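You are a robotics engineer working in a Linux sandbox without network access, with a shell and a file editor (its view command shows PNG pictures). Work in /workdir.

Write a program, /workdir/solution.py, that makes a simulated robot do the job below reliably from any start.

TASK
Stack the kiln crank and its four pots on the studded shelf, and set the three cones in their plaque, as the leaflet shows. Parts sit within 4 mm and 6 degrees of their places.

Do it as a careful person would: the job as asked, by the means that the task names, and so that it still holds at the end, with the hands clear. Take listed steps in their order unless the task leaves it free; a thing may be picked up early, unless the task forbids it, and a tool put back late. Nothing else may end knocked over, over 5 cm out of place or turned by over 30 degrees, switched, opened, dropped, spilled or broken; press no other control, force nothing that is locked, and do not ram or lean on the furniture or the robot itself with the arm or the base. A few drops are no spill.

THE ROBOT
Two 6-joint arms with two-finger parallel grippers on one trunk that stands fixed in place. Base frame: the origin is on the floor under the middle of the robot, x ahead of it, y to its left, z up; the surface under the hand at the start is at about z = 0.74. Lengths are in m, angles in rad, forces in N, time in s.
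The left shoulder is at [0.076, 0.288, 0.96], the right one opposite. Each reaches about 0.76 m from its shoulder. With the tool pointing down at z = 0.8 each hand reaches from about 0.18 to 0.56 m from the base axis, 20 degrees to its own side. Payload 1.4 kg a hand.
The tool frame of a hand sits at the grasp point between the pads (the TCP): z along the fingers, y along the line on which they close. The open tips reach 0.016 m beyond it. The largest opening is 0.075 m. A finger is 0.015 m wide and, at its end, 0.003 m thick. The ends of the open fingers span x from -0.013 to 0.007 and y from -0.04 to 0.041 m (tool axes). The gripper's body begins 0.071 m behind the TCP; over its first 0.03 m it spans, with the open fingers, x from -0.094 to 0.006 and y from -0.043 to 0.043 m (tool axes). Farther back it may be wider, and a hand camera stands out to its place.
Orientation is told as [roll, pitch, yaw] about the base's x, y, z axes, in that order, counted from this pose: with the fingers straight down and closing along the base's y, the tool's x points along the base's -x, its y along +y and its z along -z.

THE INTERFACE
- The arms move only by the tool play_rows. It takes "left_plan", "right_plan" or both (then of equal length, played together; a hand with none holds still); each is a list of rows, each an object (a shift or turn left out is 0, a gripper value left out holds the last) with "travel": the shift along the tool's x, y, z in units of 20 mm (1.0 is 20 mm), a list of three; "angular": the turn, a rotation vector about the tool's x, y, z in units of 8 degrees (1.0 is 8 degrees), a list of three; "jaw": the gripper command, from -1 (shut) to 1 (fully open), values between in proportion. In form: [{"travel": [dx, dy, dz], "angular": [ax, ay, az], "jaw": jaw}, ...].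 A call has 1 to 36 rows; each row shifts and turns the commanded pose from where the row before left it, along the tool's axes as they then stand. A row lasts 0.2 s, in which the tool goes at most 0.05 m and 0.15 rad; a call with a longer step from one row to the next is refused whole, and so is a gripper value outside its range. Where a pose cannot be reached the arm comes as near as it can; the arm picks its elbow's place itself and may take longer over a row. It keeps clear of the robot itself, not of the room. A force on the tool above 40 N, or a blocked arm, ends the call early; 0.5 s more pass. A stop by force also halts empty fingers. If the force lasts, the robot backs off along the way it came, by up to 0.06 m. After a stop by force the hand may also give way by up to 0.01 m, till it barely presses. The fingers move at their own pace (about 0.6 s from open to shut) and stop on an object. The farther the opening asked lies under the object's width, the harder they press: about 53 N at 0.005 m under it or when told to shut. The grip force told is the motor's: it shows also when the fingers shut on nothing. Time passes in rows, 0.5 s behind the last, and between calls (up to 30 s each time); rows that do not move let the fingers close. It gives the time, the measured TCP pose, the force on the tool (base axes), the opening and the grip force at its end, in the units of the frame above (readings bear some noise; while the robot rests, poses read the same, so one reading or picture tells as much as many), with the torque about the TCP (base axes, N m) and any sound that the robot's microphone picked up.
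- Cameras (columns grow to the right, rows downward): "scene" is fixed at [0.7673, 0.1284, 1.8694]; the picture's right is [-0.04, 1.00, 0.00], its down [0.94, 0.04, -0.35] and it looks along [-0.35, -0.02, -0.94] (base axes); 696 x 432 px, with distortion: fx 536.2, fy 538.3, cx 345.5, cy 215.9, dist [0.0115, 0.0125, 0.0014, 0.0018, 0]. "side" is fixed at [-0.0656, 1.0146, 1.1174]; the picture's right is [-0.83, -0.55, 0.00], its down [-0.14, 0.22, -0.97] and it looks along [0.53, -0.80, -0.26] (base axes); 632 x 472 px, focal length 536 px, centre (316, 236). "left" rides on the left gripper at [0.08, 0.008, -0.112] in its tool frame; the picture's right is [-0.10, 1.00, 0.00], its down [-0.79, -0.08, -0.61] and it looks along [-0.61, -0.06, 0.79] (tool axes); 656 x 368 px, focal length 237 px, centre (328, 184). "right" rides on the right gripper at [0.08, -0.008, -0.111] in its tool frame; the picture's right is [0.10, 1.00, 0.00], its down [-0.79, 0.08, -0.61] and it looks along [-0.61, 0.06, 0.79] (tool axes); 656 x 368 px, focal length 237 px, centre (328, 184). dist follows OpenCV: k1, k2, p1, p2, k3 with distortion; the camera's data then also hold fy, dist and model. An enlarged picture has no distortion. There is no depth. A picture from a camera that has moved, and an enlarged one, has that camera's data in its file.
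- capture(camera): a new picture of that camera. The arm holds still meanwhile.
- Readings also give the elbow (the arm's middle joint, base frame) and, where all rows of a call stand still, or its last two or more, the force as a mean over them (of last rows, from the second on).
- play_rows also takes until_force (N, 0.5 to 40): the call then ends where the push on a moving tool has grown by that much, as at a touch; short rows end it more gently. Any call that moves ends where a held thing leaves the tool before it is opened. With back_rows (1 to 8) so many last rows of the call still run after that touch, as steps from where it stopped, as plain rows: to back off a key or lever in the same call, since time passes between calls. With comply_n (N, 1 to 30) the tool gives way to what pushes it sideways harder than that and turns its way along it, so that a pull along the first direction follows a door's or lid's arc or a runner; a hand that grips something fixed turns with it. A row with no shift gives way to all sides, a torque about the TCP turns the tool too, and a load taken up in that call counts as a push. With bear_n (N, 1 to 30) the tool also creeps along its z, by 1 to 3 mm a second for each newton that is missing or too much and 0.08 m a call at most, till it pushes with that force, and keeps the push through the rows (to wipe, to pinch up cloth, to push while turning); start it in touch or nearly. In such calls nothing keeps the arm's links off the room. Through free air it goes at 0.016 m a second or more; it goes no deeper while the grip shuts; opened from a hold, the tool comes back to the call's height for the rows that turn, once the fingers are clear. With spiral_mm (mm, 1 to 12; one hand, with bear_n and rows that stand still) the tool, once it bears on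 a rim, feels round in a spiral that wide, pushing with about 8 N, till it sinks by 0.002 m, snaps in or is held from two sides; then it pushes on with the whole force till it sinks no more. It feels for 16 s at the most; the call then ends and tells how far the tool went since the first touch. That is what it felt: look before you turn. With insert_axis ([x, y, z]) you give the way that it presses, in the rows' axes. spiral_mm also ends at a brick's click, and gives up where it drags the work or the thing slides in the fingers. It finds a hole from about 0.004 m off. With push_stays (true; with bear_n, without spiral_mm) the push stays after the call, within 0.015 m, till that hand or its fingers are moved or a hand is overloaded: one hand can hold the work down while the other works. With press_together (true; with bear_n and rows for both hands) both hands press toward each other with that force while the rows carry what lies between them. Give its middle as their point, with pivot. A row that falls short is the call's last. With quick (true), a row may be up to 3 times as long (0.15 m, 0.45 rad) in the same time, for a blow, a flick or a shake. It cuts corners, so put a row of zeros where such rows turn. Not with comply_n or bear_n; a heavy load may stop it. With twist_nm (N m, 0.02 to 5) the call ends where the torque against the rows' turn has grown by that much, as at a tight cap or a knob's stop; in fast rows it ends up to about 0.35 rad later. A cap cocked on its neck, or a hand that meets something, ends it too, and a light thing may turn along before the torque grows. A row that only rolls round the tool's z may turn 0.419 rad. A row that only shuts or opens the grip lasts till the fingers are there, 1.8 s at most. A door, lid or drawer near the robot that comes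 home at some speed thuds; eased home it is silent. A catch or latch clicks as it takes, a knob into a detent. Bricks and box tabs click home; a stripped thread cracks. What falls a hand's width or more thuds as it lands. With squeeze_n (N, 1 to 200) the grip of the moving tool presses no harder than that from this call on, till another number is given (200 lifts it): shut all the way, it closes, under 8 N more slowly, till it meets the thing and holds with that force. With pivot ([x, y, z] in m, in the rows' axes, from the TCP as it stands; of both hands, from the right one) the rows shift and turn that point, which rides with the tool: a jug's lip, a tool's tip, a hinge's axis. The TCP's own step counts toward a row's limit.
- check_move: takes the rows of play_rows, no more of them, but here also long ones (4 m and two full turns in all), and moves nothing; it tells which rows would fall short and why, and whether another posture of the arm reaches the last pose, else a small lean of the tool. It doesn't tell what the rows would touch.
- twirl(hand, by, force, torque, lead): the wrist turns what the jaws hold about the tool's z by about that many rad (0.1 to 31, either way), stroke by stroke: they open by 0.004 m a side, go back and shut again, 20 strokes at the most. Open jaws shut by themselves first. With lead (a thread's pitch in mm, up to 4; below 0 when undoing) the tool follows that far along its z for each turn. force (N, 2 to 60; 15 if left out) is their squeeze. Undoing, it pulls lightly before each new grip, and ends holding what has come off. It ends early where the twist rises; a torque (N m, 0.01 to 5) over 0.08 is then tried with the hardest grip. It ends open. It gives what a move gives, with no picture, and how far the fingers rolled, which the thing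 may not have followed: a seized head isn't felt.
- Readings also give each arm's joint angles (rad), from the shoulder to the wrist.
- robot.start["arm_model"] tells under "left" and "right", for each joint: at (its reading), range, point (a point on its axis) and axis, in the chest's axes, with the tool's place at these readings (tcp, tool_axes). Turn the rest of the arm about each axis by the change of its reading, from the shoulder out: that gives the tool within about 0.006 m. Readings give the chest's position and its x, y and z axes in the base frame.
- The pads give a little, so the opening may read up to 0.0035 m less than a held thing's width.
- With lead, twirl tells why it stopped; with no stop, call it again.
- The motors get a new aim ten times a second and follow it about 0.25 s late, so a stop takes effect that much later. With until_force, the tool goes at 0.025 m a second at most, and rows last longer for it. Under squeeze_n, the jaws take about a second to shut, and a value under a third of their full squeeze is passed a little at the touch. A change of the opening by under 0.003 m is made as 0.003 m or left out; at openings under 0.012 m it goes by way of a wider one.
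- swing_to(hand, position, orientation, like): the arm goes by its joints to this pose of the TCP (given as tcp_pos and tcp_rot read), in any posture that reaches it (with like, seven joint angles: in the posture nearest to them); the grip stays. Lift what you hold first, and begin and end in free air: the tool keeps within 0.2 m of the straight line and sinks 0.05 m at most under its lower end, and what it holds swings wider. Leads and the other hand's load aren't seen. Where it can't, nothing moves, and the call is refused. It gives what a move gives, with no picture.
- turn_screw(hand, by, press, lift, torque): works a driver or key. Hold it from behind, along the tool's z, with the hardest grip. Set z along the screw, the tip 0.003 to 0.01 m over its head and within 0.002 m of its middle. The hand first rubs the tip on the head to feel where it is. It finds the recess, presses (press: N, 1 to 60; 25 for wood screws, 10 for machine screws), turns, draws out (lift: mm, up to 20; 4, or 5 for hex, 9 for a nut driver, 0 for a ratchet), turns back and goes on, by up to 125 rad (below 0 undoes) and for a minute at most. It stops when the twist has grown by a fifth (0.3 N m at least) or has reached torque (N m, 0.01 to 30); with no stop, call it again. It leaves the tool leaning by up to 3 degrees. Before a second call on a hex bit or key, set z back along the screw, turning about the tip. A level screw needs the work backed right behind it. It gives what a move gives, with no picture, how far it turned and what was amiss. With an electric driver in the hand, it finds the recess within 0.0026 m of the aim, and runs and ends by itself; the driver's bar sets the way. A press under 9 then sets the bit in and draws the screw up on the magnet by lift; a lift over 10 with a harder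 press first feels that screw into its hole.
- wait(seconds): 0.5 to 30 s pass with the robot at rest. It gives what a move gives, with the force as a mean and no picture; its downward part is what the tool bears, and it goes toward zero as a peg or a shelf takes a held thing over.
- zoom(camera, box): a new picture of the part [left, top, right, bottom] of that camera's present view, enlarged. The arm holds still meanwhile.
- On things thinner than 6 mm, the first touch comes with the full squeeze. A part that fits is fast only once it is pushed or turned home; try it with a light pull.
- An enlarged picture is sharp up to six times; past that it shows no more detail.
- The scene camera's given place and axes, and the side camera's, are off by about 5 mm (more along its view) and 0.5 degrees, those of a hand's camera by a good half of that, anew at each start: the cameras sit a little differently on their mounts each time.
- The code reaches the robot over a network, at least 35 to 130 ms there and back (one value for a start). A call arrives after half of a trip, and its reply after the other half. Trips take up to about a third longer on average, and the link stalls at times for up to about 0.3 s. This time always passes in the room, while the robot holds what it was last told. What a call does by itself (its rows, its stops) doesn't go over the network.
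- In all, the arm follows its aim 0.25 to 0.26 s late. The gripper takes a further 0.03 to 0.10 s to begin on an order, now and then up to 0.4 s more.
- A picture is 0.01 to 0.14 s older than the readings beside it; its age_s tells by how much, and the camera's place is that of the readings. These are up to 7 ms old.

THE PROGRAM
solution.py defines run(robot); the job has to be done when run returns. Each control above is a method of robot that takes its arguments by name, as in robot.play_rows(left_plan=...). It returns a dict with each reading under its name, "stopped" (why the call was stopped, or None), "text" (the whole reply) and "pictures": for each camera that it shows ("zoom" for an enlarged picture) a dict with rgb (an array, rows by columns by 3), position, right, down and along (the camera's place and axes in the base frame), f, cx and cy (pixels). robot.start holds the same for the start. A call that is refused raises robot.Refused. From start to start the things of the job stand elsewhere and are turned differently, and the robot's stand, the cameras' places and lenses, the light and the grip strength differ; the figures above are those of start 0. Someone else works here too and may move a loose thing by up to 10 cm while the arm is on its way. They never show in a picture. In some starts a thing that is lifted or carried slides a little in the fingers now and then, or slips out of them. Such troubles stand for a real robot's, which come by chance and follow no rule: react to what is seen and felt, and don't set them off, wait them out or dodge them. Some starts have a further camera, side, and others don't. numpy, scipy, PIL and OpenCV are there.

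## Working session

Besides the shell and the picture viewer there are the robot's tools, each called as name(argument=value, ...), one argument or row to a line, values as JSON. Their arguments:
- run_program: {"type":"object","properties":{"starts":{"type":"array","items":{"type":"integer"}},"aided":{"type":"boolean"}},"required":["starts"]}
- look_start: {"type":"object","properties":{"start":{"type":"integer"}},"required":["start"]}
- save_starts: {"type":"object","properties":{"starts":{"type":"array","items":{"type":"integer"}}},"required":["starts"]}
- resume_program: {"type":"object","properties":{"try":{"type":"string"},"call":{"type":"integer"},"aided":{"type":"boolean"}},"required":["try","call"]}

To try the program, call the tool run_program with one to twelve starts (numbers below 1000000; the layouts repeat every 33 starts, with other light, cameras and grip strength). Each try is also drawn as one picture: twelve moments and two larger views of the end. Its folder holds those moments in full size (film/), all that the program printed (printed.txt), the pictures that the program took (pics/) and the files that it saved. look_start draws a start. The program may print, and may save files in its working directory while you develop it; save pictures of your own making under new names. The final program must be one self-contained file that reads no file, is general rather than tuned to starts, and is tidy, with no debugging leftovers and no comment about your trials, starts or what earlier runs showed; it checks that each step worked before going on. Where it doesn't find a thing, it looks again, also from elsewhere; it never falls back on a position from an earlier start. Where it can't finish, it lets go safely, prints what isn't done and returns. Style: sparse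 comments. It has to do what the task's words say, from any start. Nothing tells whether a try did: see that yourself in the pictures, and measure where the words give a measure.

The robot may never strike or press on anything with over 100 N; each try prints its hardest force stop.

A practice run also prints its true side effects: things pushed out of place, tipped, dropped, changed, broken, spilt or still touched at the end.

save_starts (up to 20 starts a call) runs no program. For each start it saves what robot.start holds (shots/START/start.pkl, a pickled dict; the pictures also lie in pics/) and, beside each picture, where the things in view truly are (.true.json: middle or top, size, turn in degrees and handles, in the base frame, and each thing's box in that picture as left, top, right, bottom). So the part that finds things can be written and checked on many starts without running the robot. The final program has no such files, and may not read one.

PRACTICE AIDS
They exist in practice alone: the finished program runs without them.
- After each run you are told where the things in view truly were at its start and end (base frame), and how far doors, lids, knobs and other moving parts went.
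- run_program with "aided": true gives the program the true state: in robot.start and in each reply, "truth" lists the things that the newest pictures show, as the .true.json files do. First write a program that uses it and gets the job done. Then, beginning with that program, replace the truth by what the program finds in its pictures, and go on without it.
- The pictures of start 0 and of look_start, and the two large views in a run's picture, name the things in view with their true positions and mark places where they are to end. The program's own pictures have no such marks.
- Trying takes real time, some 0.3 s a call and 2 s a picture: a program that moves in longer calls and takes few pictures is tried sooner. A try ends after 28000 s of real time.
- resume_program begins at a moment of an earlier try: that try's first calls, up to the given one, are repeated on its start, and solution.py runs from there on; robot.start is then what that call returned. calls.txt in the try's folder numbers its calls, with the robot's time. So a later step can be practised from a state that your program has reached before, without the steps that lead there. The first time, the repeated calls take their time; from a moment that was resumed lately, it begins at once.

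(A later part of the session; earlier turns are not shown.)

```bash
cd /workdir && cat src/plan.py dev.py sm.sh
```

```text
from room import *

WIDTHS = {'blue': 0.0535, 'pink': 0.0555, 'green': 0.0555, 'yellow': 0.0555, 'tall': 0.0246, 'short': 0.0246,
          'setter': 0.022, 'plaque': 0.03, **dict.fromkeys(CONES, 0.0095)}
SQUEEZES = {'setter': 45, 'plaque': 50, **dict.fromkeys(POTS + PILLARS, 30), **dict.fromkeys(CONES, 20)}
TILTS = np.radians([-40, -30, -20, -10, 0, 10, 20, 28, 35, 41, 46, 50, 54, 59, 65])
REGRASP, RISE = 2.5, 0.032
FLAT, OVER = rx(math.pi / 2), rx(math.pi)
TIPS = np.array([[0.006, 0, 0.0163], [-0.007, 0, 0.0155], [-0.013, 0, 0.01]])


class Grasp:
    """The tool's pose in a part's frame, with the pad's point put on the part's point.

    A hand that leans sideways to take a part rights it between the pads, so it gives it without that lean."""

    def __init__(self, kind, point, yaw, tilt, floor, cost=0.0, pad=(-0.002, 0, 0.004), width=None, room=0.018, lean=0.0):
        R, self.point = tool_rot(yaw, tilt), np.array(point, float)
        p = self.point - R @ pad
        p[2] = max(p[2], floor - (TIPS @ R[2]).min())
        turn = exp(lean * rz(yaw)[:, 0])
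        self.poses = [(self.point + turn @ (p - self.point) + 0.018 * abs(lean) * UP, turn @ R), (p, R)]
        self.width, self.squeeze = width or WIDTHS[kind], SQUEEZES[kind]
        self.openings = [min(self.width + room, OPEN), self.width + 0.009]
        self.cost = cost + 0.6 * min((tilt - 0.2) ** 2, 1) + 15 * abs(lean)

    def as_held(self, load):
        """This grasp as the part truly lies in the hand."""
        grasp = copy.copy(self)
        grasp.poses = [(-load[0] @ load[1], load[1].T)] * 2
        return grasp


def grasps_for(kind):
    out = []
    for t in TILTS:
        if kind in POTS:
            z = {'blue': 0.038, 'yellow': 0.0235}.get(kind, 0.017)
            out += [Grasp(kind, (0, 0, z), 0, t, 0.005, cost, room=room) for room, cost in ((0.02, 0), (0.011, 0.8))]
        elif kind in PILLARS:
            body = SHAPES[kind].height - PEG
            out += [Grasp(kind, (0, 0, body - 0.014), 0, t, 0.005, cost, room=room) for room, cost in ((0.02, 0), (0.011, 0.8))]
            out.append(Grasp(kind, (0, 0, body + 0.009), 0, t, body + 0.002, 2.5, (-0.001, 0, 0.009), 0.0108))
        elif kind == 'setter':
            out += [Grasp(kind, (0, 0.044, 0.006), yaw, t, 0.002, cost, (-0.002, 0, 0.011))
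                    for yaw, cost in ((-math.pi / 2, 0), (math.pi / 2, 0.2))]
            out.append(Grasp(kind, (0, RING, 0.006), -math.pi / 2, t, 0.002, 4, (-0.002, 0, 0.011), 0.0306))
        elif kind == 'plaque':
            out += [Grasp(kind, (x, 0, 0.009), yaw, t, 0.0035, 2500 * x * x, (-0.002, 0, 0.009), room=0.013, lean=lean)
                    for yaw in (0, math.pi) for x in (-0.028, -0.014, 0, 0.014, 0.028) for lean in (0, -0.22, 0.22)]
        else:
            out += [Grasp(kind, (0, -0.0015, z), yaw, t, 0.016, cost, room=0.012)
                    for yaw in (0, math.pi) for z, cost in ((0.032, 0), (0.042, 0.4))]
    return out


def fallen_grasps_for(kind):
    """Grasps from all sides for a round part, near the fingers' ends."""
    height = SHAPES[kind].height - PEG * (kind in PILLARS)
    levels = {'tall': (0.03, 0.056), 'short': (0.018, 0.029), 'blue': (0.02, 0.038), 'yellow': (0.0235,)}.get(kind, (height / 2,))
    tilts = np.radians([30, 38, 45, 52, 59, 66, 78, 90, 102, 114, 122, 130, 138, 146, 160, 175])
    return [Grasp(kind, (0, 0, z), 0, side * t, -1, cost, (-0.001, 0, 0.0095), room=room) for z in levels for t in tilts
            for side in (1, -1) for room, cost in ((0.02, 0), (0.011, 0.8))]


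GRASPS = {kind: grasps_for(kind) for kind in WIDTHS}
FALLEN_GRASPS = {kind: fallen_grasps_for(kind) for kind in POTS + PILLARS}


def grounded(body):
    """Whether a part rests on the bare table."""
    return body.at(body.shape.corners)[:, 2].min() < TABLE + 0.006


def levelled(body):
    """The nearest way for a part to rest on a level: upright, lying or upside down."""
    if body.lean < FALLEN:
        return rz(body.yaw)
    return rz(math.atan2(body.R[0, 2], -body.R[1, 2])) @ FLAT if body.lean < math.pi - FALLEN else OVER


def spins_of(body):
    """Turns about a part's own axis that leave it looking the same."""
    return np.arange(0, 2 * math.pi - 0.01, PERIODS.get(body.kind, math.pi / 12))


class Stance:
    """One arm's pose at a part that stands somewhere, for one grasp."""

    def __init__(self, arm, body, grasp, spin, p, R, cost):
        self.arm, self.body, self.grasp, self.spin, self.p, self.R, self.cost = arm, body, grasp, spin, p, R, cost

    def tool_at(self, body):
        return body.at(self.p), body.R @ self.R


def strain(q):
    """How awkward postures are."""
    tight = np.maximum(0.3 - np.minimum(q - LOW, HIGH - q), 0) / 0.2
    straight = np.maximum(0.9 - q[..., 2] + BEND, 0) / 0.4
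    return (tight ** 2).sum(-1) + straight ** 2 + straight ** 6 + 0.5 * q[..., 4] ** 2 + 0.12 * q[..., 5] ** 2


def stances(room, arm, body, grasps, rise, skip, giving=False, spare=1.0):
    """For each grasp the best stance at a part, from which the hand can also rise that far."""
    if not grasps:
        return {}
    spins, heights = spins_of(body), np.linspace(0, rise, 2 + int(rise / 0.025))
    which, spin = (a.ravel() for a in np.meshgrid(np.arange(len(grasps)), spins))
    places, axes = (np.array([g.poses[giving][k] for g in grasps])[which] for k in (0, 1))
    places, axes = (rz(spin) @ places[..., None])[..., 0], rz(spin) @ axes
    p, R = body.at(places), body.R @ axes
    q = arm.rough_joints(p + heights[:, None, None] * UP, R)
    left = np.flatnonzero(within(q, 0.02 + 0.03 * spare).all(0) & (np.abs(R[:, 2, 1]) < 0.55))
    cost, crowding, widths = strain(q).max(0), np.zeros(len(p)), np.array([g.openings[giving] for g in grasps])[which]
    for level in q:
        if len(left) == 0:
            return {}
        balls = arm.balls(level[left], widths[left])[1]
        gaps = np.vstack([room.gaps(balls, skip), own_gap(arm.hand, balls)])
        crowding[left] = np.maximum(crowding[left], ((np.maximum(0.012 - gaps, 0) / 0.006) ** 2).sum(0))
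        left = left[(gaps.min(0) > 0.0012 * spare) & ((balls[..., 2] - balls[..., 3]).min(1) > TABLE)]
        left = left[np.argsort((cost + crowding)[left])]
        left = left[np.tril(which[left] == which[left, None]).sum(1) <= 5]
    return {grasps[which[k]]: Stance(arm, body, grasps[which[k]], spin[k], places[k], axes[k], cost[k] + crowding[k])
            for k in left[::-1]}


class Move:
    """One carry of a part by one arm."""

    def __init__(self, take, give):
        self.body, self.take, self.give, self.goal = take.body, take, give, give.body
        self.cost, self.origin, self.setbacks = take.cost + give.cost + take.grasp.cost, take.body.copy(), 0


def cheapest(options):
    return min(filter(None, options), key=lambda o: o.cost, default=None)


def best_move(takes, gives):
    return cheapest(Move(takes[g], gives[g]) for g in takes if g in gives)


def rise_for(body):
    """How far a part is lifted before it is carried off."""
    return 0.03 if body.kind in ('setter', 'plaque') else 0.04


def free_spots(room, body, toward, R):
    """Clear places on the table for a part that is turned like this, the handiest first, each in several turns."""
    if body.kind in CONES:
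        return [body.copy(p, rack.R) for rack in room.all('rack') for p in room.free_sockets(rack, [body])]
    corners = body.shape.corners @ R.T
    middle = body.shape.height / 2 * R[:, 2] * [1, 1, 0] + corners[:, 2].min() * UP
    radius = np.hypot(*(corners - middle)[:, :2].T).max()
    period = PERIODS.get(body.kind, 0.1) if R[2, 2] > 0.9 else 2 * math.pi
    turns = sorted(wrap(np.arange(0, period - 0.01, math.pi / 4)), key=abs)
    spots = lifted(spots_in(room.area, 0.0125), TABLE)
    spots = spots[room.on_table(spots, radius + 0.018)]
    rim = np.vstack([np.zeros(2), polygon(radius, 10), polygon(radius / 2, 5)])
    spare = np.zeros(len(spots))
    for extra in (0.012, 0.024, 0.036):
        balls = np.dstack([spots[:, None] + lifted(rim, 0.008), np.full((len(spots), len(rim)), extra)])
        spare += room.gaps(balls, [body]).min(0) > 0
    chosen = []
    for k in np.argsort(toward(spots) - 0.03 * spare):
        if spare[k] and len(chosen) < 14 and all(np.linalg.norm(spots[k] - c) > 0.035 for c in chosen):
            chosen.append(spots[k])
    return [body.copy(p - rz(turn) @ middle, rz(turn) @ R) for p in chosen for turn in turns]


def awkward(*arms, reach=0.35):
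    """A measure of how far spots lie from the arms' easiest reach."""
    return lambda spots: np.max([np.abs(cdist(spots[:, :2], [arm_root(a.hand)[:2]])[:, 0] - reach) for a in arms], 0)


def plan_aside(room, arms, body):
    """The next carry that brings a part to stand on the table; a fallen one may first be laid down another way."""
    fallen = body.lean > FALLEN
    grasps, ends = (FALLEN_GRASPS if fallen else GRASPS).get(body.kind), {arm: {} for arm in arms}
    takes = {arm: stances(room, arm, body, grasps, rise_for(body), [body]) for arm in arms}
    if not any(takes.values()):
        return None
    for arm in arms:
        for spot in free_spots(room, body, awkward(arm, reach=0.4), np.eye(3)):
            for grasp, give in stances(room, arm, spot, grasps if fallen else list(takes[arm]), 0.04, [body], True).items():
                ends[arm][grasp] = cheapest([ends[arm].get(grasp), give])
    best = cheapest(best_move(takes[arm], ends[arm]) for arm in arms)
    total = best.cost if best else np.inf
    for arm in (a for a in arms if fallen and takes[a]):
        for spot in free_spots(room, body, awkward(arm), FLAT):
            if total < 2 * REGRASP + 2:
                return best
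            put = best_move(takes[arm], stances(room, arm, spot, list(takes[arm]), 0.04, [body], True))
            again = put and cheapest(best_move(stances(room, a, spot, list(ends[a]), 0.04, [body]), ends[a]) for a in arms)
            if again and put.cost + again.cost + 2 * REGRASP < total:
                best, total = put, put.cost + again.cost + 2 * REGRASP
    return best


def plan_move(room, arms, bodies, goal, shunned, placed):
    """The next carry that brings one of these like parts to a goal: straight there, or to a spot on the table."""
    kind = bodies[0].kind
    there = [b for b in bodies if np.linalg.norm(b.p - goal.p) < 0.03]
    gives = {a: stances(room, a, goal, GRASPS[kind], RISE, there, True) for a in arms}
    takes = {(b, a): stances(room, a, b, GRASPS[kind], rise_for(b), [b]) for b in there or bodies for a in arms}
    for (b, a), take in takes.items():
        for grasp, stance in take.items():
            stance.cost += sum(0.7 * (b is s.body) + 0.5 * (a is s.arm) + 1.5 * (grasp is s.grasp) for s in shunned)
    best = cheapest(best_move(take, gives[a]) for (_, a), take in takes.items())
    ends = {a: min(s.cost + s.grasp.cost for s in give.values()) for a, give in gives.items() if give}
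    starts = {key: min(s.cost + s.grasp.cost for s in take.values()) for key, take in takes.items() if take}
    if not ends or not starts:
        return best
    last = min(ends, key=ends.get)
    body, first = min(starts, key=lambda key: starts[key] + 0.3 * (key[1] is not last))
    toll = REGRASP * (1 + placed.count(body))
    least, total = starts[body, first] + ends[last] + toll, best.cost if best else np.inf
    for spot in free_spots(room, body, awkward(first, last), rz(body.yaw)) if least < total else ():
        again = best_move(stances(room, last, spot, list(gives[last]), 0.04, [body]), gives[last])
        if again and starts[body, first] + again.cost + toll < total:
            take = takes[body, first]
            put = best_move(take, stances(room, first, spot, list(take), 0.04, [body], True))
            if put and put.cost + again.cost + toll < total:
                best, total = put, put.cost + again.cost + toll
        if total < least + 1.0:
            break
    return best
# dev harness: logs calls (for replay) and traces the job's steps
import sys,pickle,time,traceback,os,glob; sys.path.insert(0,'/workdir/src'); sys.path.insert(0,'/workdir')
import job as J, sight as S, arm as A, find as F_, vision as V
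from job import *
from truth import bodies_of
np.set_printoptions(precision=1,suppress=True,linewidth=200)
LIMIT=[1400,24]; TROUBLES=[0]; ARMS=[]; KEEP=None; OUT=None; ROBOT=None; VIZ=None; T0=time.time()
def say(*a): print('[%d]'%ROBOT.n,*a,file=OUT,flush=True)
class Tap:
    def __init__(s,robot):
        s.r=robot; s.start=robot.start; s.Refused=robot.Refused; s.n=0; s.f=open('log.pkl','wb'); s.dump('start',{},robot.start); s.truth=robot.start.get('truth'); s.last=robot.start
    def dump(s,n,kw,r):
        r=dict(r); r['pictures']={c:{**p,'rgb':cv2.imencode('.png',np.ascontiguousarray(p['rgb']),[cv2.IMWRITE_PNG_COMPRESSION,1])[1]} for c,p in r.get('pictures',{}).items()}
        pickle.dump((n,kw,r),s.f); s.f.flush()
    def __getattr__(s,n):
        def call(**kw):
            s.n+=1
            if s.n>LIMIT[0] or TROUBLES[0]>LIMIT[1]: say('ABORT'); raise End()
            r=getattr(s.r,n)(**kw); s.dump(n,kw,r); s.note(n,r); return r
        return call
    def note(s,n,r):
        s.truth=r.get('truth') or s.truth
        if 'time' in r:
            s.last=r
            odd=[k+':'+str(r[k]) for k in r if k not in s.start and k not in('truth',) and 'allow a turn' not in k and 'mean force' not in k and 'so far' not in k]
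            if odd or r['stopped']: say('REPLY',r['stopped'],odd)
def read_log(path,want=None):
    with open(path,'rb') as f:
        for i in range(10**6):
            try: n,kw,r=pickle.load(f)
            except EOFError: return
            for p in r['pictures'].values() if want is None or i in want or i==0 else (): p['rgb']=cv2.imdecode(p['rgb'],cv2.IMREAD_UNCHANGED)
            yield n,kw,r
class End(BaseException): pass
class Replay(Tap):
    Refused=RuntimeError
    def __init__(s,path,stop=10**9,first=0): s.it=read_log(path,range(max(first-60,0),10**6)); s.start=next(s.it)[2]; s.n=0; s.truth=s.start.get('truth'); s.stop=stop
    def __getattr__(s,n):
        def call(**kw):
            kind=lambda n,kw:n if n!='play_rows' else 'grip' if 'squeeze_n' in kw else 'move'
            x=s.__dict__.pop('ahead',None) or next(s.it,None); want=kind(n,kw)
            if n=='wait' and x and x[0]!='wait': s.ahead=x; return s.lastmove
            if x and kind(*x[:2])!='move' and want=='move' and s.__dict__.get('spare',0)<8: s.ahead=x; s.spare=s.__dict__.get('spare',0)+1; return s.lastmove
            s.spare=0; s.n+=1
            while x and kind(*x[:2])=='move' and want!='move':
                for a in ARMS: a.read(x[2]); a.carry()
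                s.lastmove=x[2]; x=next(s.it,None); s.n+=1
            if x and x[0]=='play_rows': s.lastmove=x[2]
            if x is None or x[0]!=n or s.n>s.stop: say('END of replay',n,x and x[0]); raise End()
            s.note(n,x[2]); return x[2]
        return call
def wrap_method(cls,name,after=None,before=None):
    f=getattr(cls,name)
    def g(self,*a,**k):
        if before: before(self,*a,**k)
        t=time.time(); r=f(self,*a,**k)
        if after: after(self,r,time.time()-t,*a,**k)
        return r
    setattr(cls,name,g)
mm=lambda v:np.asarray(v)*1000
def on_look(s,fit,t,arm,focus=None,target=None):
    if fit is None: return say('  look FAILED',arm.hand)
    m=''
    for b in (target,arm.held):
        if b is not None: m+=' %s %s %.2f/%d'%(b.kind,mm(fit.twist(b)),*fit.support([b]))
    say('  look',arm.hand[0],mm(fit.twist(fit.eye)),'%.2f/%d'%fit.support(),m,'SUSPECT '+str([(b.kind,'%.2f/%d'%fit.support([b])) for b in s.suspects]) if s.suspects else '','%.0fs'%t)
    if KEEP is not None: KEEP[ROBOT.n]=([(v,Eye(v.eye.p,v.eye.R)) for v in fit.views],[b.copy() for b in fit.blockers],arm.tool(),arm.held and fit.bodies.index(arm.held),arm.width)
    if VIZ and VIZ[0]<=ROBOT.n<=VIZ[1]:
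        from viz import draw,tile
        tile([draw(v,fit.traces,1.5) for v in fit.views],'/workdir/tmp/v%d.png'%ROBOT.n,2)
def versus(room):
    T=bodies_of([t for t in ROBOT.truth or []]); P=[]
    for t in T:
        c=[b for b in room.all(t.kind) if np.linalg.norm((b.p-t.p)[:2])<0.03]
        if c: P.append((t,min(c,key=lambda b:np.linalg.norm((b.p-t.p)[:2]))))
    if len(P)<3: return ''
    a=np.array([t.p[:2] for t,b in P]); b=np.array([b.p[:2] for t,b in P]); a0=a-a.mean(0); b0=b-b.mean(0)
    th=math.atan2((b0[:,0]*a0[:,1]-b0[:,1]*a0[:,0]).sum(),(a0*b0).sum()); r=b0@rz(th)[:2,:2].T-a0
    return 'vs truth %d/%d shift %s turn %.1f rms %.1f max %.1f'%(len(P),len(T),mm(b.mean(0)-a.mean(0)),math.degrees(th),1000*np.sqrt((r**2).sum(1).mean()),1000*np.linalg.norm(r,axis=1).max())
def on_pick(s,m):
    g=m.take.grasp; R=g.poses[1][1]
    say('PICK',m.body.kind,m.take.arm.hand,mm(m.body.p),'->',mm(m.goal.p),'tilt %d pt %s cost %.1f+%.1f'%(round(math.degrees(math.acos(-R[2,2]))),mm(g.point),m.take.cost,m.give.cost))
def install():
    wrap_method(Sight,'look',on_look)
    wrap_method(Sight,'survey',lambda s,r,t:say('survey %.0fs'%t,mm(s.room.corner),s.missing(),versus(s.room)))
    wrap_method(Sight,'lose',lambda s,r,t,b:say('LOST',b.kind,mm(b.p)))
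    wrap_method(Sight,'admit',lambda s,r,t,b:hasattr(s,'surveyed') and say('FOUND',b.kind,mm(b.p),'lean %d'%math.degrees(b.lean)))
    wrap_method(Sight,'find_mount',lambda s,r,t,a:(setattr(s,'surveyed',1),say('mount',r,mm(a.x[PART['mount']]))))
    wrap_method(Job,'begin',lambda s,r,t:say('begun %.0fs'%t,s.sight.missing(),versus(s.room)))
    wrap_method(Job,'pick',None,on_pick); wrap_method(Job,'review',None,snap)
    wrap_method(Job,'place',lambda s,r,t,g,seat:say('PLACED',s.move.body.kind,mm(s.move.body.p-s.move.goal.p),'vs shelf',mm(s.room.one('shelf').local(s.move.body.p)),'yaw %.1f'%math.degrees(wrap(s.move.body.yaw-s.room.one('shelf').yaw,PERIODS.get(s.move.body.kind,1e-9))),'t=%.0f'%(time.time()-T0)))
    def attempt(s,tw,*a,f=Fit.attempt):
        b=next(iter(tw)); p,R=b.p.copy(),b.R.copy(); s0=s.support(tw); flip=np.linalg.norm(tw[b][3:])>3; got=[]
        def again(r,g=s.again): g(r); got.append(s.support(tw)); return s
        if flip: s.again=again
        r=f(s,tw,*a); s.__dict__.pop('again',0)
        if flip: say('  FLIPPED' if r else '  noflip',b.kind,len(tw),'%.2f/%d->%.2f/%d'%(*s0,*got[0]))
        elif r: say('  LEAP',b.kind,mm(b.p-p),np.degrees(log(b.R@R.T)),'%.2f->%.2f/%d'%(s0[0],*s.support(tw)))
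        return r
    Fit.attempt=attempt
    wrap_method(Arm,'settle',lambda s,r,t,*a,**k:say('  settle',mm(r),'in',ROBOT.n-s.n0),lambda s,*a,**k:setattr(s,'n0',ROBOT.n))
    wrap_method(Arm,'grip',lambda s,r,t,w,*a:w==0 and say('  grip',round(s.width*1000,1),s.squeeze))
    wrap_method(Arm,'release',lambda s,r,t,w:say('  jump',mm(s.tool()[0]-s.p0)),lambda s,w:(setattr(s,'p0',s.tool()[0]),say('  release at',mm(s.held.p),'force',s.force)))
    wrap_method(Job,'inspect',lambda s,r,t,b:say('INSPECTED',b.kind,'AMISS' if b in s.amiss else '',mm(s.room.one('shelf').local(b.p)),'in',ROBOT.n-s.n0),lambda s,b:setattr(s,'n0',ROBOT.n))
    wrap_method(Arm,'shift',lambda s,r,t,p,R,**k:say('    shift miss',mm(p-s.tool()[0]),mm(log(R@s.tool()[1].T)),'droop',mm(s.droop),'F',s.force))
    f=Trouble.__init__
    Trouble.__init__=lambda s,*a:(say('TROUBLE',*a),TROUBLES.__setitem__(0,TROUBLES[0]+1),f(s,*a))[2]
class P(pickle.Pickler):
    def persistent_id(s,o):
        if isinstance(o,Tap): return 'robot'
        if isinstance(o,Shape):
            for k,v in SHAPES.items():
                if v is o: return k
class U(pickle.Unpickler):
    def persistent_load(s,k): return ROBOT if k=='robot' else SHAPES[k]
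SNAPDIR='.'
def snap(job):
    ARMS[:]=job.arms
    os.makedirs(SNAPDIR+'/snap',exist_ok=True)
    with open(SNAPDIR+'/snap/%04d.pkl'%ROBOT.n,'wb') as f: P(f).dump(job)
def run_dir(run): return sorted(glob.glob('/workdir/runs/%s*'%run),key=len)[0]
def load_snap(run,n):
    """the last snapshot at or before call n"""
    fs=[f for f in sorted(glob.glob(run_dir(run)+'/snap/*.pkl')) if int(f[-8:-4])<=n]
    if not fs: return None,0
    job=U(open(fs[-1],'rb')).load()
    job.__dict__.setdefault('studs',None); job.__dict__.setdefault('amiss',set()); job.__dict__.setdefault('shaken',set()); [a.__dict__.setdefault('bearing',False) for a in job.arms]; job.sight.__dict__.setdefault('arms',job.arms); job.__dict__.setdefault('unfound',{}); job.sight.__dict__.setdefault('lenses',{'scene':lens_of(job.sight.scene),**{a.hand:a.lens for a in job.arms}}); job.shunned=[s for s in job.shunned if isinstance(s,Stance) and hasattr(s,'body')]; job.sight.lost=[b for b in job.sight.lost if isinstance(b,Body)]
    return job,int(fs[-1][-8:-4])
def resumed(job):
    def run(robot):
        def make(r): J.Job=Job; job.begin=lambda:job.__dict__.pop('begin'); return job
        J.Job=make
        J.run(robot)
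    return run
def main(robot,body=None,resume=None):
    global OUT,ROBOT,T0
    OUT=open('out.txt','w'); ROBOT=Tap(robot); TROUBLES[0]=0; T0=time.time()
    if not getattr(J,'installed',0): install(); J.installed=1
    if resume:
        job,n=load_snap(*resume); assert n==resume[1],n; body=resumed(job); open('base.txt','w').write('%s %d'%resume)
    try: (body or J.run)(ROBOT)
    except End: print('dev abort')
    except Exception: say(traceback.format_exc()); print(traceback.format_exc()[-300:])
    say('took %.0fs'%(time.time()-T0))
def replay(run,first=0,last=10**9,viz=False,save=False):
    global OUT,VIZ,ROBOT,SNAPDIR
    OUT=sys.stdout; VIZ=(first,last) if viz else None; d=run_dir(run); SNAPDIR=d if save else '/tmp'
    ROBOT=Replay(d+'/log.pkl',last,first)
    if not getattr(J,'installed',0): install(); J.installed=1
    job,n=load_snap(run,first) if first or os.path.exists(d+'/base.txt') else (None,0)
    while ROBOT.n<n: ROBOT.n+=1; next(ROBOT.it)
    try: (resumed(job) if job else J.run)(ROBOT)
    except (End,Trouble): pass
    return job
if __name__=='__main__':
    a=sys.argv[1:]; flags=[x for x in a if x[0]=='-']; a=[x for x in a if x[0]!='-']
    import dev; dev.replay(a[0],*map(int,a[1:]),viz='-v' in flags,save='-s' in flags)
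#!/bin/bash
# sm.sh RUN [from to]: summary of a run's log
awk -v a=${2:-0} -v b=${3:-99999} '{n=substr($1,2,length($1)-2)+0; if(n>=a&&n<=b) print}' /workdir/runs/$1/out.txt | grep -E "${4:-PICK|DROP|PLACED|INSPECTED|TROUBLE|LOST|FOUND|LEAP|FLIPPED|REPLY|FAILED|SUSPECT|took|begun|survey|Error}" | sed 's/droop \[[^]]*\]//; s/  */ /g; s/\[ /[/g' | cut -c1-170
```

```bash
cd /workdir && cat src/vision.py; sed -n 1,140p src/shapes.py
```

```text
from shapes import *
import copy


def lookup(image, uv):
    """Bilinear values of an image at an array of pixel places."""
    flat = uv.reshape(-1, 2).astype(np.float32)
    count = len(flat)
    if count == 0:
        return np.zeros(uv.shape[:-1] + image.shape[2:], np.float32)
    flat = np.vstack([flat, np.zeros((-count % 1024, 2), np.float32)]).reshape(-1, 1024, 2)
    out = cv2.remap(image, flat, None, cv2.INTER_LINEAR, borderMode=cv2.BORDER_REPLICATE)
    return out.reshape((-1,) + image.shape[2:])[:count].reshape(uv.shape[:-1] + image.shape[2:])


class Eye:
    """A camera pose; R holds the picture's right, down and along as columns."""

    def __init__(self, p, R):
        self.p, self.R = np.array(p, float), np.array(R, float)


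def eye_of(picture):
    u, _, vt = np.linalg.svd(np.c_[picture['right'], picture['down'], picture['along']])
    return Eye(picture['position'], u @ vt)


def lens_of(picture):
    """Focal length, centre and size, in pixels."""
    return float(picture['f']), np.array([picture['cx'], picture['cy']]), np.array(picture['rgb'].shape[1::-1])


class View:
    """One undistorted picture, taken from an eye."""

    def __init__(self, picture, eye, table=None):
        self.eye, self.f, self.table = eye, float(picture['f']), table
        self.centre = np.array([picture['cx'], picture['cy']]) - 0.5
        self.rgb = np.ascontiguousarray(picture['rgb'][:, :, :3]).astype(np.float32)
        self.size = np.array(self.rgb.shape[1::-1])
        self.lab = cv2.cvtColor(cv2.GaussianBlur(self.rgb, (0, 0), 0.8) / 255, cv2.COLOR_RGB2Lab)
        self.maps = {}

    def pixels(self, c):
        scale = self.f / np.maximum(c[..., 2], 1e-3)
        return np.stack([self.centre[k] + scale * c[..., k] for k in (0, 1)], -1)

    def project(self, pts):
        return self.pixels((np.asarray(pts) - self.eye.p) @ self.eye.R)

    def inside(self, uv, border=3):
        u, v, (right, bottom) = uv[..., 0], uv[..., 1], self.size - 1 - border
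        return (u > border) & (v > border) & (u < right) & (v < bottom)

    def around(self, pts, border):
        """The part of the picture that shows these points, or None."""
        uv = self.project(pts)
        x0, y0 = np.clip(uv.min(0) - border, 0, self.size).astype(int)
        x1, y1 = np.clip(uv.max(0) + border, 0, self.size).astype(int)
        if min(x1 - x0, y1 - y0) < 12:
            return None
        part = copy.copy(self)
        part.lab, tint = (np.ascontiguousarray(a[y0:y1, x0:x1]) for a in (self.lab, self.tint()))
        part.centre, part.size, part.maps = self.centre - [x0, y0], np.array([x1 - x0, y1 - y0]), {'tint': tint}
        return part

    def ratios(self):
        c = np.log(cv2.GaussianBlur(self.rgb, (0, 0), 0.8) + 12)
        return np.dstack([c[..., 0] - c[..., 1], c[..., 2] - c[..., 1], c[..., 1]])

    def table_tint(self):
        if self.table is None:
            self.table, some = np.float32([-0.28, 0.17, 5.1]), self.ratios()[::4, ::4].reshape(-1, 3)
            for reach in (0.16, 0.08):
                near = some[(np.abs(some - self.table) < [reach, reach, 0.6]).all(1)]
                self.table = np.median(near, 0) if len(near) > 0.02 * len(some) else self.table
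        return self.table

    def tint(self):
        """Log colour ratios and brightness, against the table's."""
        if 'tint' not in self.maps:
            self.maps['tint'] = self.ratios() - self.table_tint()
        return self.maps['tint']

    def edge_map(self, spread):
        """Edge strength in eight directions, stacked downward and smeared by some pixels."""
        spread = max(1, int(round(spread)))
        if spread not in self.maps:
            gx, gy = (cv2.Sobel(self.lab, cv2.CV_32F, *d, scale=0.125) for d in ((1, 0), (0, 1)))
            xx, yy, xy = (np.einsum('ijk,ijk->ij', a, b) for a, b in ((gx, gx), (gy, gy), (gx, gy)))
            size, norm = (xx + yy) / (xx + yy + 9), np.hypot(2 * xy, xx - yy) + 1e-6
            cos, sin = (xx - yy) / norm / 2, xy / norm
            disc = cv2.getStructuringElement(cv2.MORPH_ELLIPSE, (2 * (spread // 2) + 1,) * 2)
            layers = [np.square(0.5 + cos * math.cos(a) + sin * math.sin(a)) for a in np.arange(8) * math.pi / 4]
            layers = np.array([cv2.GaussianBlur(cv2.dilate(size * a * a * a, disc), (0, 0), 0.6 * spread) for a in layers], np.float32)
            self.maps[spread] = np.vstack(layers - 0.7 * layers.mean(0))
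        return self.maps[spread]


def hidden(eye, pts, blockers):
    """Which points lie behind a body; the gripper's solids count a little larger than they are."""
    out = np.zeros(len(pts), bool)
    for b in blockers:
        e, local = b.local(eye.p), b.local(pts)
        grow = 0.001 if b.kind == 'gripper' else -0.00025
        for solid in b.shape.solids:
            out |= solid.hides(e, local, grow)
    return out


class Trace:
    """The edge samples of one body that one view should show."""

    def __init__(self, view, body, blockers, gap=4.0):
        self.view, self.body = view, body
        rows = body.shape.contours(body.local(view.eye.p))
        self.pts, self.tan, self.ink = rows[:, :3], rows[:, 3:6], rows[:, 6]
        self.pts += np.clip(TABLE + PAINT - body.at(self.pts)[:, 2:], 0, PAINT) * body.R[2]
        uv, _, depth, stretch = self.image()
        walked = np.floor(np.cumsum(np.minimum(stretch * STEP / gap, 1)))
        self.keep(view.inside(uv) & (depth > 0.06) & (np.diff(walked, prepend=-1) > 0))
        if len(self.pts):
            self.keep(~hidden(view.eye, body.at(self.pts), [body] + [b for b in blockers if b is not body]))

    def keep(self, mask):
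        self.pts, self.tan, self.ink = self.pts[mask], self.tan[mask], self.ink[mask]

    def image(self):
        """Pixels, edge normals, depths and pixels per metre along the edge."""
        v = self.view
        c = (self.body.at(self.pts) - v.eye.p) @ v.eye.R
        t = self.tan @ self.body.R.T @ v.eye.R
        z = np.maximum(c[:, 2:], 1e-3)
        d = v.f * (t[:, :2] - c[:, :2] * t[:, 2:] / z) / z
        stretch = np.linalg.norm(d, axis=1) + 1e-9
        return v.pixels(c), np.c_[-d[:, 1], d[:, 0]] / stretch[:, None], c[:, 2], stretch

    def match(self, reach):
        """Looks along each normal for the best edge (or ink line) within reach pixels."""
        uv, n, depth, _ = self.image()
        reach = int(math.ceil(reach))
        t = np.arange(-reach - 1, reach + 2.0)
        side = np.array([-1.5, 0, 1.5])[None, None, :, None] * np.c_[n[:, 1], -n[:, 0]][:, None, None]
        line = uv[:, None, None] + t[None, :, None, None] * n[:, None, None] + side
        half = np.where(self.ink > 0, self.ink * self.view.f / depth * 0.5 + 1.5, 0.75)
        off = half[:, None, None, None] * n[:, None, None]
        a, b = (lookup(self.view.lab, line + s * off).mean(2) for s in (1, -1))
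        g = np.linalg.norm(a - b, axis=2) / 1.5
        inked = self.ink > 0
        if inked.any():
            mid = lookup(self.view.lab, line[inked]).mean(2)
            g[inked] = np.maximum((a[inked] + b[inked])[..., 0] / 2 - mid[..., 0], 0) / 2
        lo, mid, hi = g[:, :-2], g[:, 1:-1], g[:, 2:]
        worth = (mid >= lo) * (mid > hi) * mid / (mid + 4) * np.exp(-(t[1:-1] / reach) ** 2 * 1.2)
        k = worth.argmax(1)
        lo, mid, hi, worth = (x[np.arange(len(k)), k] for x in (lo, mid, hi, worth))
        shift = t[1:-1][k] + np.clip(0.5 * (lo - hi) / np.minimum(lo - 2 * mid + hi, -1e-6), -0.5, 0.5)
        self.found, self.normal = uv + shift[:, None] * n, n
        self.weight = (worth > 0) * mid ** 2 / (mid ** 2 + 4)

    def misses(self):
        return ((self.found - self.view.project(self.body.at(self.pts))) * self.normal).sum(1)

    def slopes(self, about):
        """Change of each sample along its normal, in pixels, for a shift of the body and a turn about a point."""
        v, world = self.view, self.body.at(self.pts)
        c = (world - v.eye.p) @ v.eye.R
        g = np.c_[self.normal, -(self.normal * c[:, :2]).sum(1) / c[:, 2]] * (v.f / c[:, 2:]) @ v.eye.R.T
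        return np.c_[g, np.cross(world - about, g)], c[:, 2]


def doubt_of(shift=0.0, lift=0.0, lean=0.0, turn=0.0):
    return np.array([shift, shift, lift, lean, lean, turn])


def spread_of(doubt):
    """A square root of a pose covariance, with a column for each freedom."""
    return np.diag(doubt)[:, doubt > 0]


class Fit:
    """Moves an eye and some loose bodies, each within its spread, till their edges lie on the pictures' edges."""

    def __init__(self, views, bodies, loose, eye_spread, blockers=(), riders=(), gap=4.0):
        self.views, self.bodies, self.eye, self.gap = views, list(bodies), views[0].eye, gap
        self.blockers, self.riders = list(bodies) + list(blockers), list(riders)
        self.slots, count = {}, 0
        for thing, spread in {self.eye: eye_spread, **loose}.items():
            self.slots[thing] = (slice(count, count + spread.shape[1]), spread)
            count += spread.shape[1]
        self.x = np.zeros(count)
        self.home = {t: (t.p.copy(), t.R.copy()) for t in list(self.slots) + self.riders}
        self.trace()

    def trace(self):
        traces = (Trace(v, b, self.blockers, self.gap) for v in self.views for b in self.bodies)
        self.traces = [t for t in traces if len(t.pts)]

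    def twist(self, thing):
        if thing not in self.slots:
            return np.zeros(6)
        part, spread = self.slots[thing]
        return spread @ self.x[part]

    def place(self):
        for thing, (p, R) in self.home.items():
            d = self.twist(thing)
            thing.p, thing.R = p + d[:3], exp(d[3:]) @ R
        p, R = self.home[self.eye]
        turn = self.eye.R @ R.T
        for b in self.riders:
            b.p, b.R = self.eye.p + turn @ (b.p - p), turn @ b.R

    def undo(self):
        self.x[:] = 0
        self.place()

    def scores(self, thing, twists, spread):
        """How well the edges would lie after each of many twists of the eye or of one body."""
        chosen = [b for b in self.bodies if b not in self.riders] if thing is self.eye else [thing]
        turns, score, count = Rotation.from_rotvec(twists[:, 3:]).as_matrix(), np.zeros(len(twists)), 1e-6
        traces = [t for t in self.traces if t.body in chosen]
        skip = 1 + sum(len(t.pts) for t in traces) * len(twists) // 3000000
        if thing is self.eye:
            M = (turns @ self.eye.R).swapaxes(1, 2)
            M = np.dstack([M, -M @ twists[:, :3, None]])
        else:
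            M = np.dstack([self.eye.R.T @ turns, (thing.p - self.eye.p + twists[:, :3]) @ self.eye.R])
        for t in traces:
            v, n, pts = t.view, t.image()[1][::skip], t.body.at(t.pts[::skip]) - thing.p
            pts = np.c_[pts, np.ones(len(pts))].T.astype(np.float32)
            x, y, z = (M[:, k].astype(np.float32) @ pts for k in range(3))
            z = v.f / np.maximum(z, 1e-3)
            x, y = x * z + float(v.centre[0]), y * z + float(v.centre[1])
            x[(y < 1) | (y > int(v.size[1]) - 2)] = -9
            y += (np.round(np.arctan2(n[:, 1], n[:, 0]) * 8 / math.pi) % 8 * v.size[1]).astype(np.float32)
            score += cv2.remap(v.edge_map(spread * (v.f / self.views[0].f) ** 0.8), x, y, cv2.INTER_LINEAR).sum(1)
            count += len(n)
        return score / count

    def sweep(self, thing, twists, spread):
        """Takes the likeliest of many twists."""
        part, factor = self.slots[thing]
        steps = twists @ np.linalg.pinv(factor).T
        self.x[part] += steps[np.argmax(self.scores(thing, twists, spread) - 0.002 * ((steps + self.x[part]) ** 2).sum(1))]
        self.place()
        self.trace()

    def anchor(self, body, p, R):
        """Counts a body's spread from another pose than the one it has."""
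        part, spread = self.slots[body]
        self.home[body], self.x[part] = (p, R), np.linalg.pinv(spread) @ np.r_[body.p - p, log(body.R @ R.T)]

    def leap(self, body, twists, gain=0.08, spread=None, along=()):
        """Tries the best of some twists beyond a body's spread; other bodies may go along with it."""
        d = twists[self.scores(body, twists, 2).argmax()]
        if spread is None and np.abs(d / doubt_of(0.002, 0.002, 0.07, 0.07)).max() < 1:
            return False
        swing = exp(d[3:]) - np.eye(3)
        return self.attempt({b: np.r_[d[:3] + swing @ (b.p - body.p), d[3:]] for b in (body, *along)}, gain, spread)

    def attempt(self, twists, gain, spread=None):
        """Moves some bodies, each by its twist, if they fit clearly better then."""
        former, (before, samples) = (self.x.copy(), dict(self.home), dict(self.slots)), self.support(twists)
        for body, d in twists.items():
            (p, R), (part, own), made = self.home[body], self.slots[body], self.twist(body)
            self.home[body] = p + made[:3] + d[:3], exp(d[3:]) @ exp(made[3:]) @ R
            self.x[part], self.slots[body] = 0, (part, own if spread is None else spread)
        share, count = self.again((5, 3, 2)).support(twists)
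        if share >= max(before + gain, 0.5) and count >= 20 and share * count > 0.9 * before * samples:
            return True
        self.x, self.home, self.slots = former
        self.again((3, 2))
        return False

    def again(self, reaches):
        self.place()
        self.trace()
        return self.settle(reaches)

    def without(self, bodies):
        """Settles anew with no regard to some bodies."""
        everything = self.bodies, self.blockers
        self.bodies, self.blockers = ([b for b in some if b not in bodies] for some in everything)
        self.again((5, 3, 2))
        self.bodies, self.blockers = everything
        self.trace()

    def settle(self, reaches=(6, 4, 3, 2)):
        self.info = np.eye(len(self.x))
        for i, reach in enumerate(reaches):
            if i == len(reaches) - 2:
                self.trace()
            for t in self.traces:
                t.match(reach)
            for cut in (1.0, 0.6, 0.4):
                self.info, pull = np.eye(len(self.x)), -self.x
                for t in self.traces:
                    J = np.zeros((len(t.pts), len(self.x)))
                    slopes, depth = t.slopes(self.eye.p)
                    if t.body not in self.riders:
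                        part, spread = self.slots[self.eye]
                        J[:, part] = -slopes @ spread
                    if t.body in self.slots:
                        part, spread = self.slots[t.body]
                        J[:, part] = t.slopes(t.body.p)[0] @ spread
                    r = t.misses()
                    w = t.weight / (1 + (r / (cut * reach)) ** 2) ** 2 / (1.5 + (0.0005 * t.view.f / depth) ** 2)
                    self.info += J.T @ (w[:, None] * J)
                    pull = pull + J.T @ (w * r)
                self.x = self.x + np.linalg.solve(self.info, pull)
                self.place()
        return self

    def covariance(self, thing):
        part, spread = self.slots[thing]
        return spread @ np.linalg.inv(self.info)[part, part] @ spread.T

    def support(self, bodies=None):
        """The share of the edge samples that lie on a clear edge, and their number."""
        good, count = 0.0, 0
        for t in self.traces:
            if bodies is None or t.body in bodies:
                t.match(3)
                slack = 0.9 + 0.0002 * t.view.f / t.image()[2]
                good += (t.weight * (np.abs(t.misses()) < slack)).sum()
                count += len(t.pts)
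        return good / max(count, 1), count


def grid(*axes):
    """All combinations of six (half range, step) pairs, as twists."""
    ticks = [np.arange(-round(a[0] / a[1]), round(a[0] / a[1]) + 1) * a[1] if a else np.zeros(1) for a in axes]
    return np.stack(np.meshgrid(*ticks, indexing='ij'), -1).reshape(-1, len(axes))
from kin import *

TABLE = 0.74
PAINT = 0.0013  # the table's coat hides this much of what stands on it
STEP = 0.0006
RING = 0.072
PLATE, SHELF_TOP, PEG = 0.012, 0.016, 0.0201
THIRDS = [math.pi / 2 + k * 2 * math.pi / 3 for k in range(3)]
STUDS = [RING * np.array([math.cos(a), math.sin(a), 0.0]) for a in THIRDS]
FINGER = [(0.0163, -0.0055, 0.0027), (-0.012, -0.029, 0.0075), (-0.058, -0.094, 0.029), (-0.068, -0.094, 0.029)]
FINGER_EDGES = [(0.0052, 0.0027, 0.0163), (0.0056, 0.0075, -0.0117), (0.0055, 0.0236, -0.05), (0.0039, 0.0004, 0.0164),
                (-0.0072, -0.0002, 0.0135), (-0.0434, 0.0015, -0.0288)]


def polygon(r, n, turn=0.0, at=(0.0, 0.0)):
    a = turn + np.arange(n) * 2 * math.pi / n
    return np.c_[np.cos(a), np.sin(a)] * r + np.asarray(at)[:2]


def oblong(hx, hy, at=(0.0, 0.0), turn=0.0):
    corners = np.array([[hx, hy], [-hx, hy], [-hx, -hy], [hx, -hy]])
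    return corners @ rz(turn)[:2, :2].T + np.asarray(at)[:2]


def lifted(xy, z):
    return np.c_[xy, np.full(len(xy), z)]


def arc_rows(at, z, r, first=0.0, last=2 * math.pi, ink=0.0):
    a = np.arange(first, last, STEP / r)
    c, s = np.cos(a), np.sin(a)
    return np.c_[at[0] + r * c, at[1] + r * s, 0 * a + z, -s, c, 0 * a, 0 * a + ink]


class Solid:
    """The convex hull of some points, as planes."""

    def __init__(self, corners):
        self.corners = np.asarray(corners, float)
        planes = ConvexHull(self.corners).equations
        self.planes = planes[np.unique(planes.round(5), axis=0, return_index=True)[1]]
        self.middle = (self.corners.min(0) + self.corners.max(0)) / 2
        self.radius = np.linalg.norm(self.corners - self.middle, axis=1).max()

    def depth(self, pts):
        """Distance outside (a lower bound near corners), negative inside."""
        return (self.planes[:, :3] @ pts.T + self.planes[:, 3:]).max(0)

    def hides(self, eye, pts, grow):
        """Which sight lines from eye to pts pass through the solid."""
        ray = pts - eye
        length = np.linalg.norm(ray, axis=1)
        along = np.clip(ray @ (self.middle - eye) / length ** 2, 0, 1)
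        near = np.linalg.norm(eye + along[:, None] * ray - self.middle, axis=1) < self.radius + 0.005
        if near.any():
            start = self.planes[:, :3] @ eye + self.planes[:, 3] - grow
            rate = ray[near] @ self.planes[:, :3].T
            t = -start / np.where(np.abs(rate) < 1e-12, 1e-12, rate)
            enter = np.maximum(np.where(rate < 0, t, -1e9).max(1), 0)
            leave = np.minimum(np.where(rate >= 0, t, 1e9).min(1), 1)
            near[near] = enter < leave
        return near


class Shape:
    """Edges, turned walls and convex solids of a part, in its own frame (origin under its middle)."""

    def __init__(self):
        self.rows, self.ridges, self.rims, self.walls, self.balls, self.solids = [], [], [], [], [], []

    def line(self, a, b, ink=0.0, trim=0.0):
        a, b = np.asarray(a, float), np.asarray(b, float)
        length, d = np.linalg.norm(b - a), unit(b - a)
        s = np.arange(trim + STEP / 2, length - trim, STEP)[:, None]
        self.rows.append(np.c_[a + s * d, np.tile(d, (len(s), 1)), np.full(len(s), ink)])

    def ridge(self, a, b, planes, shows):
        """An edge that shows only where the faces beside it are turned to the eye in a certain way."""
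        self.line(a, b, trim=0.0005)
        self.ridges.append((self.rows.pop(), planes[np.abs(planes @ np.r_[(a + b) / 2, 1]) < 1e-6], shows))

    def outline(self, xy, z, ink=0.0, trim=0.001):
        pts = lifted(xy, z)
        for a, b in zip(pts, np.roll(pts, -1, 0)):
            self.line(a, b, ink, trim)

    def arc(self, *args, **options):
        self.rows.append(arc_rows(*args, **options))

    def prism(self, xy, z0, z1, top=None):
        self.solids.append(Solid(np.vstack([lifted(xy, z0), lifted(xy if top is None else top, z1)])))

    def turned(self, at, z0, z1, r0, r1):
        self.walls.append((at[0], at[1], z0, z1, r0, r1))
        self.prism(polygon(r0, 14, 0, at), z0, z1, polygon(r1, 14, 0, at))

    def slab(self, hx, hy, height, corner, at=(0.0, 0.0), dip=0.0):
        inner = oblong(hx - corner, hy - corner, at)
        for z in (0.0, height):
            self.outline(oblong(hx, hy, at), z, trim=corner)
        for k, c in enumerate(inner):
            self.arc(c, height, corner, k * math.pi / 2, (k + 1) * math.pi / 2)
            self.walls.append((*c, 0.002, height - 0.002, corner, corner))
        self.prism(np.vstack([polygon(corner, 8, 0, c) for c in inner]), 0, height - dip)

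    def peg(self, at, z0, z1, z2, r, tip):
        self.turned(at, z0, z1, r, r)
        self.turned(at, z1, z2, r, tip)
        self.arc(at, z0, r)
        self.arc(at, z2, tip)

    def done(self):
        self.edges = np.vstack(self.rows)
        self.corners = np.vstack([s.corners for s in self.solids])
        self.height = self.corners[:, 2].max()
        self.radius = np.hypot(*self.corners[:, :2].T).max()
        self.cover = ball_cover(self)
        return self

    def contours(self, eye):
        """Edge samples (point, tangent, ink width), with the outlines of round walls as seen from eye."""
        rows = [self.edges]
        rows += [ridge for ridge, planes, shows in self.ridges if shows(planes @ np.r_[eye, 1] / np.linalg.norm(eye))]
        for inner, outer, z, crest in self.rims:
            for k, r in enumerate(np.linspace(inner, outer, 3)):
                ring = arc_rows((0, 0), z + crest * (k == 1), r)
                tip = (ring[:, :2] @ eye[:2] / r - r) * 2 * crest / (outer - inner)
                bevels = [eye[2] - z + sign * tip > 0.08 * np.linalg.norm(eye) for sign in (-1, 1)]
                rows.append(ring[bevels[0] != bevels[1] if k == 1 else bevels[k // 2]])
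        for x, y, z0, z1, r0, r1 in self.walls:
            z = np.arange(z0 + STEP / 2, z1, STEP)
            slope = (r1 - r0) / (z1 - z0)
            r = r0 + slope * (z - z0)
            c = (r0 + slope * (eye[2] - z0)) / max(math.hypot(eye[0] - x, eye[1] - y), 1e-6)
            for sign in (1, -1) if abs(c) < 1 else ():
                a = math.atan2(eye[1] - y, eye[0] - x) + sign * math.acos(c)
                d = unit(np.array([slope * math.cos(a), slope * math.sin(a), 1.0]))
                rows.append(np.c_[x + r * math.cos(a), y + r * math.sin(a), z, np.tile(d, (len(z), 1)), 0 * z])
        for z, r, squash, z0, z1 in self.balls:
            scale = np.array([r, r, r * squash])
```

```bash
cd /workdir && cat rat2.py; ls runs | tr '\n' ' '; python rat2.py 020 021 022 023 024 2>&1 | tail -90
```

```text
# rattle events (spins of seated pillars between calls) by step and phase
import sys,re,glob,numpy as np; from dev import read_log; from truth import NAMES
for d in [d for a in sys.argv[1:] for d in sorted(glob.glob('runs/%s*'%a))]:
    picks=[(int(m[1]),m[2]) for m in (re.match(r'\[(\d+)\] PICK (\w+)',l) for l in open(d+'/out.txt')) if m]
    seen=[]; out=[]; prev=None; tl=[]
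    for i,(n,kw,r) in enumerate(read_log(d+'/log.pkl',())):
        T=r.get('truth') or []; doing=([k for c,k in picks if c<i] or [''])[-1]; spin=[0,0,0]; pot=0; tilt=''
        h='left' if 'left_plan' in kw else 'right'
        rel=n=='play_rows' and kw.get('squeeze_n')==200 and prev and prev[h+'_finger_force']>5
        for t in T:
            k=NAMES.get(t['name']); c=np.array(t['centre'])*1000
            lv=[j for j,z in enumerate((801,868,920) if k in('tall','short') else (853,905) if k in('pink','green') else ()) if abs(c[2]-z)<4]
            if not lv: continue
            s=next((s for s in seen if s[3]==k and np.linalg.norm(s[0]-c)<(8 if k in('tall','short') else 30)),None)
            if s is None: seen.append([c,t['yaw'],i,k,t['tilt'],i]); continue
            if i-s[2]<=1 and i-s[5]>8:
                if k in('tall','short'): spin[lv[0]]+=abs((t['yaw']-s[1]+180)%360-180); tilt+='%d'%min(s[4],9)
                else: pot+=np.linalg.norm((c-s[0])[:2])
            s[:3]=c,t['yaw'],i; s[4]=t['tilt']
        top=max([t['centre'][2] for t in T if NAMES.get(t['name'])=='setter'] or [0])
        if rel and doing=='setter' and top>0.87: tl.append('%d:%s'%(top*1000,tilt))
        if sum(spin)>8 or pot>1.5: out.append('%d %s%s %d/%d/%d p%d'%(i,doing,'-REL' if rel else '',*spin,pot))
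        if n=='play_rows': prev=r
    print(d[5:],' '.join(tl),'|','; '.join(out[:6]))
003_start19 004_start19 005_start0 006_start0 007_start0 008_start0 009_start0 010_start0 011_start0 012_start0 012_start1 012_start2 013_start0 014_start0 015_start1 015_start2 015_start3 015_start4 015_start5 015_start6 016_start2 017_start1 017_start13 017_start2 017_start3 017_start4 017_start5 017_start6 017_start7 018_start10 018_start13 018_start19 018_start4 018_start6 018_start7 018_start8 018_start9 019_start4 020_start4 021_start4 022_start4 023_start13 023_start4 024_start11 024_start12 024_start14 024_start15 024_start16 024_start17 024_start18 024_start20 024_start21 024_start22 025_start16 026_start23 026_start24 027_start16 027_start25 020_start4  | 291 -REL 23/45/0 p4; 293  11/14/0 p2
021_start4  | 44  7/9/0 p2; 80  3/44/0 p1; 123 -REL 11/123/0 p4; 124  9/1/0 p0; 125  39/19/0 p0; 126  33/0/0 p0
022_start4  | 23  1/15/0 p0; 106  1/22/0 p0; 171  15/128/0 p2; 172  59/173/0 p9; 324  11/21/0 p6; 376  0/1/0 p3
023_start13 884:000000 936:000000000 | 
023_start4 884:000000 936:000000000 | 
024_start11 884:000000 936:000000000 | 
024_start12 884:000000 936:000000000 | 224 pink 0/0/0 p2
024_start14 884:000000 936:000000000 | 
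024_start15 884:000000 936:000000000 | 
024_start16 885:000110 884:000000 | 349 setter-REL 27/124/0 p8; 350 setter 47/0/0 p0; 351 setter 29/0/0 p3; 490 pink 0/0/0 p2
024_start17 884:000000 936:000000000 | 
024_start18 884:000000 936:000000000 | 
024_start20 884:000000 936:000000000 | 
024_start21 884:000000 936:000000000 | 
024_start22 884:000000 936:000000000 | 
```

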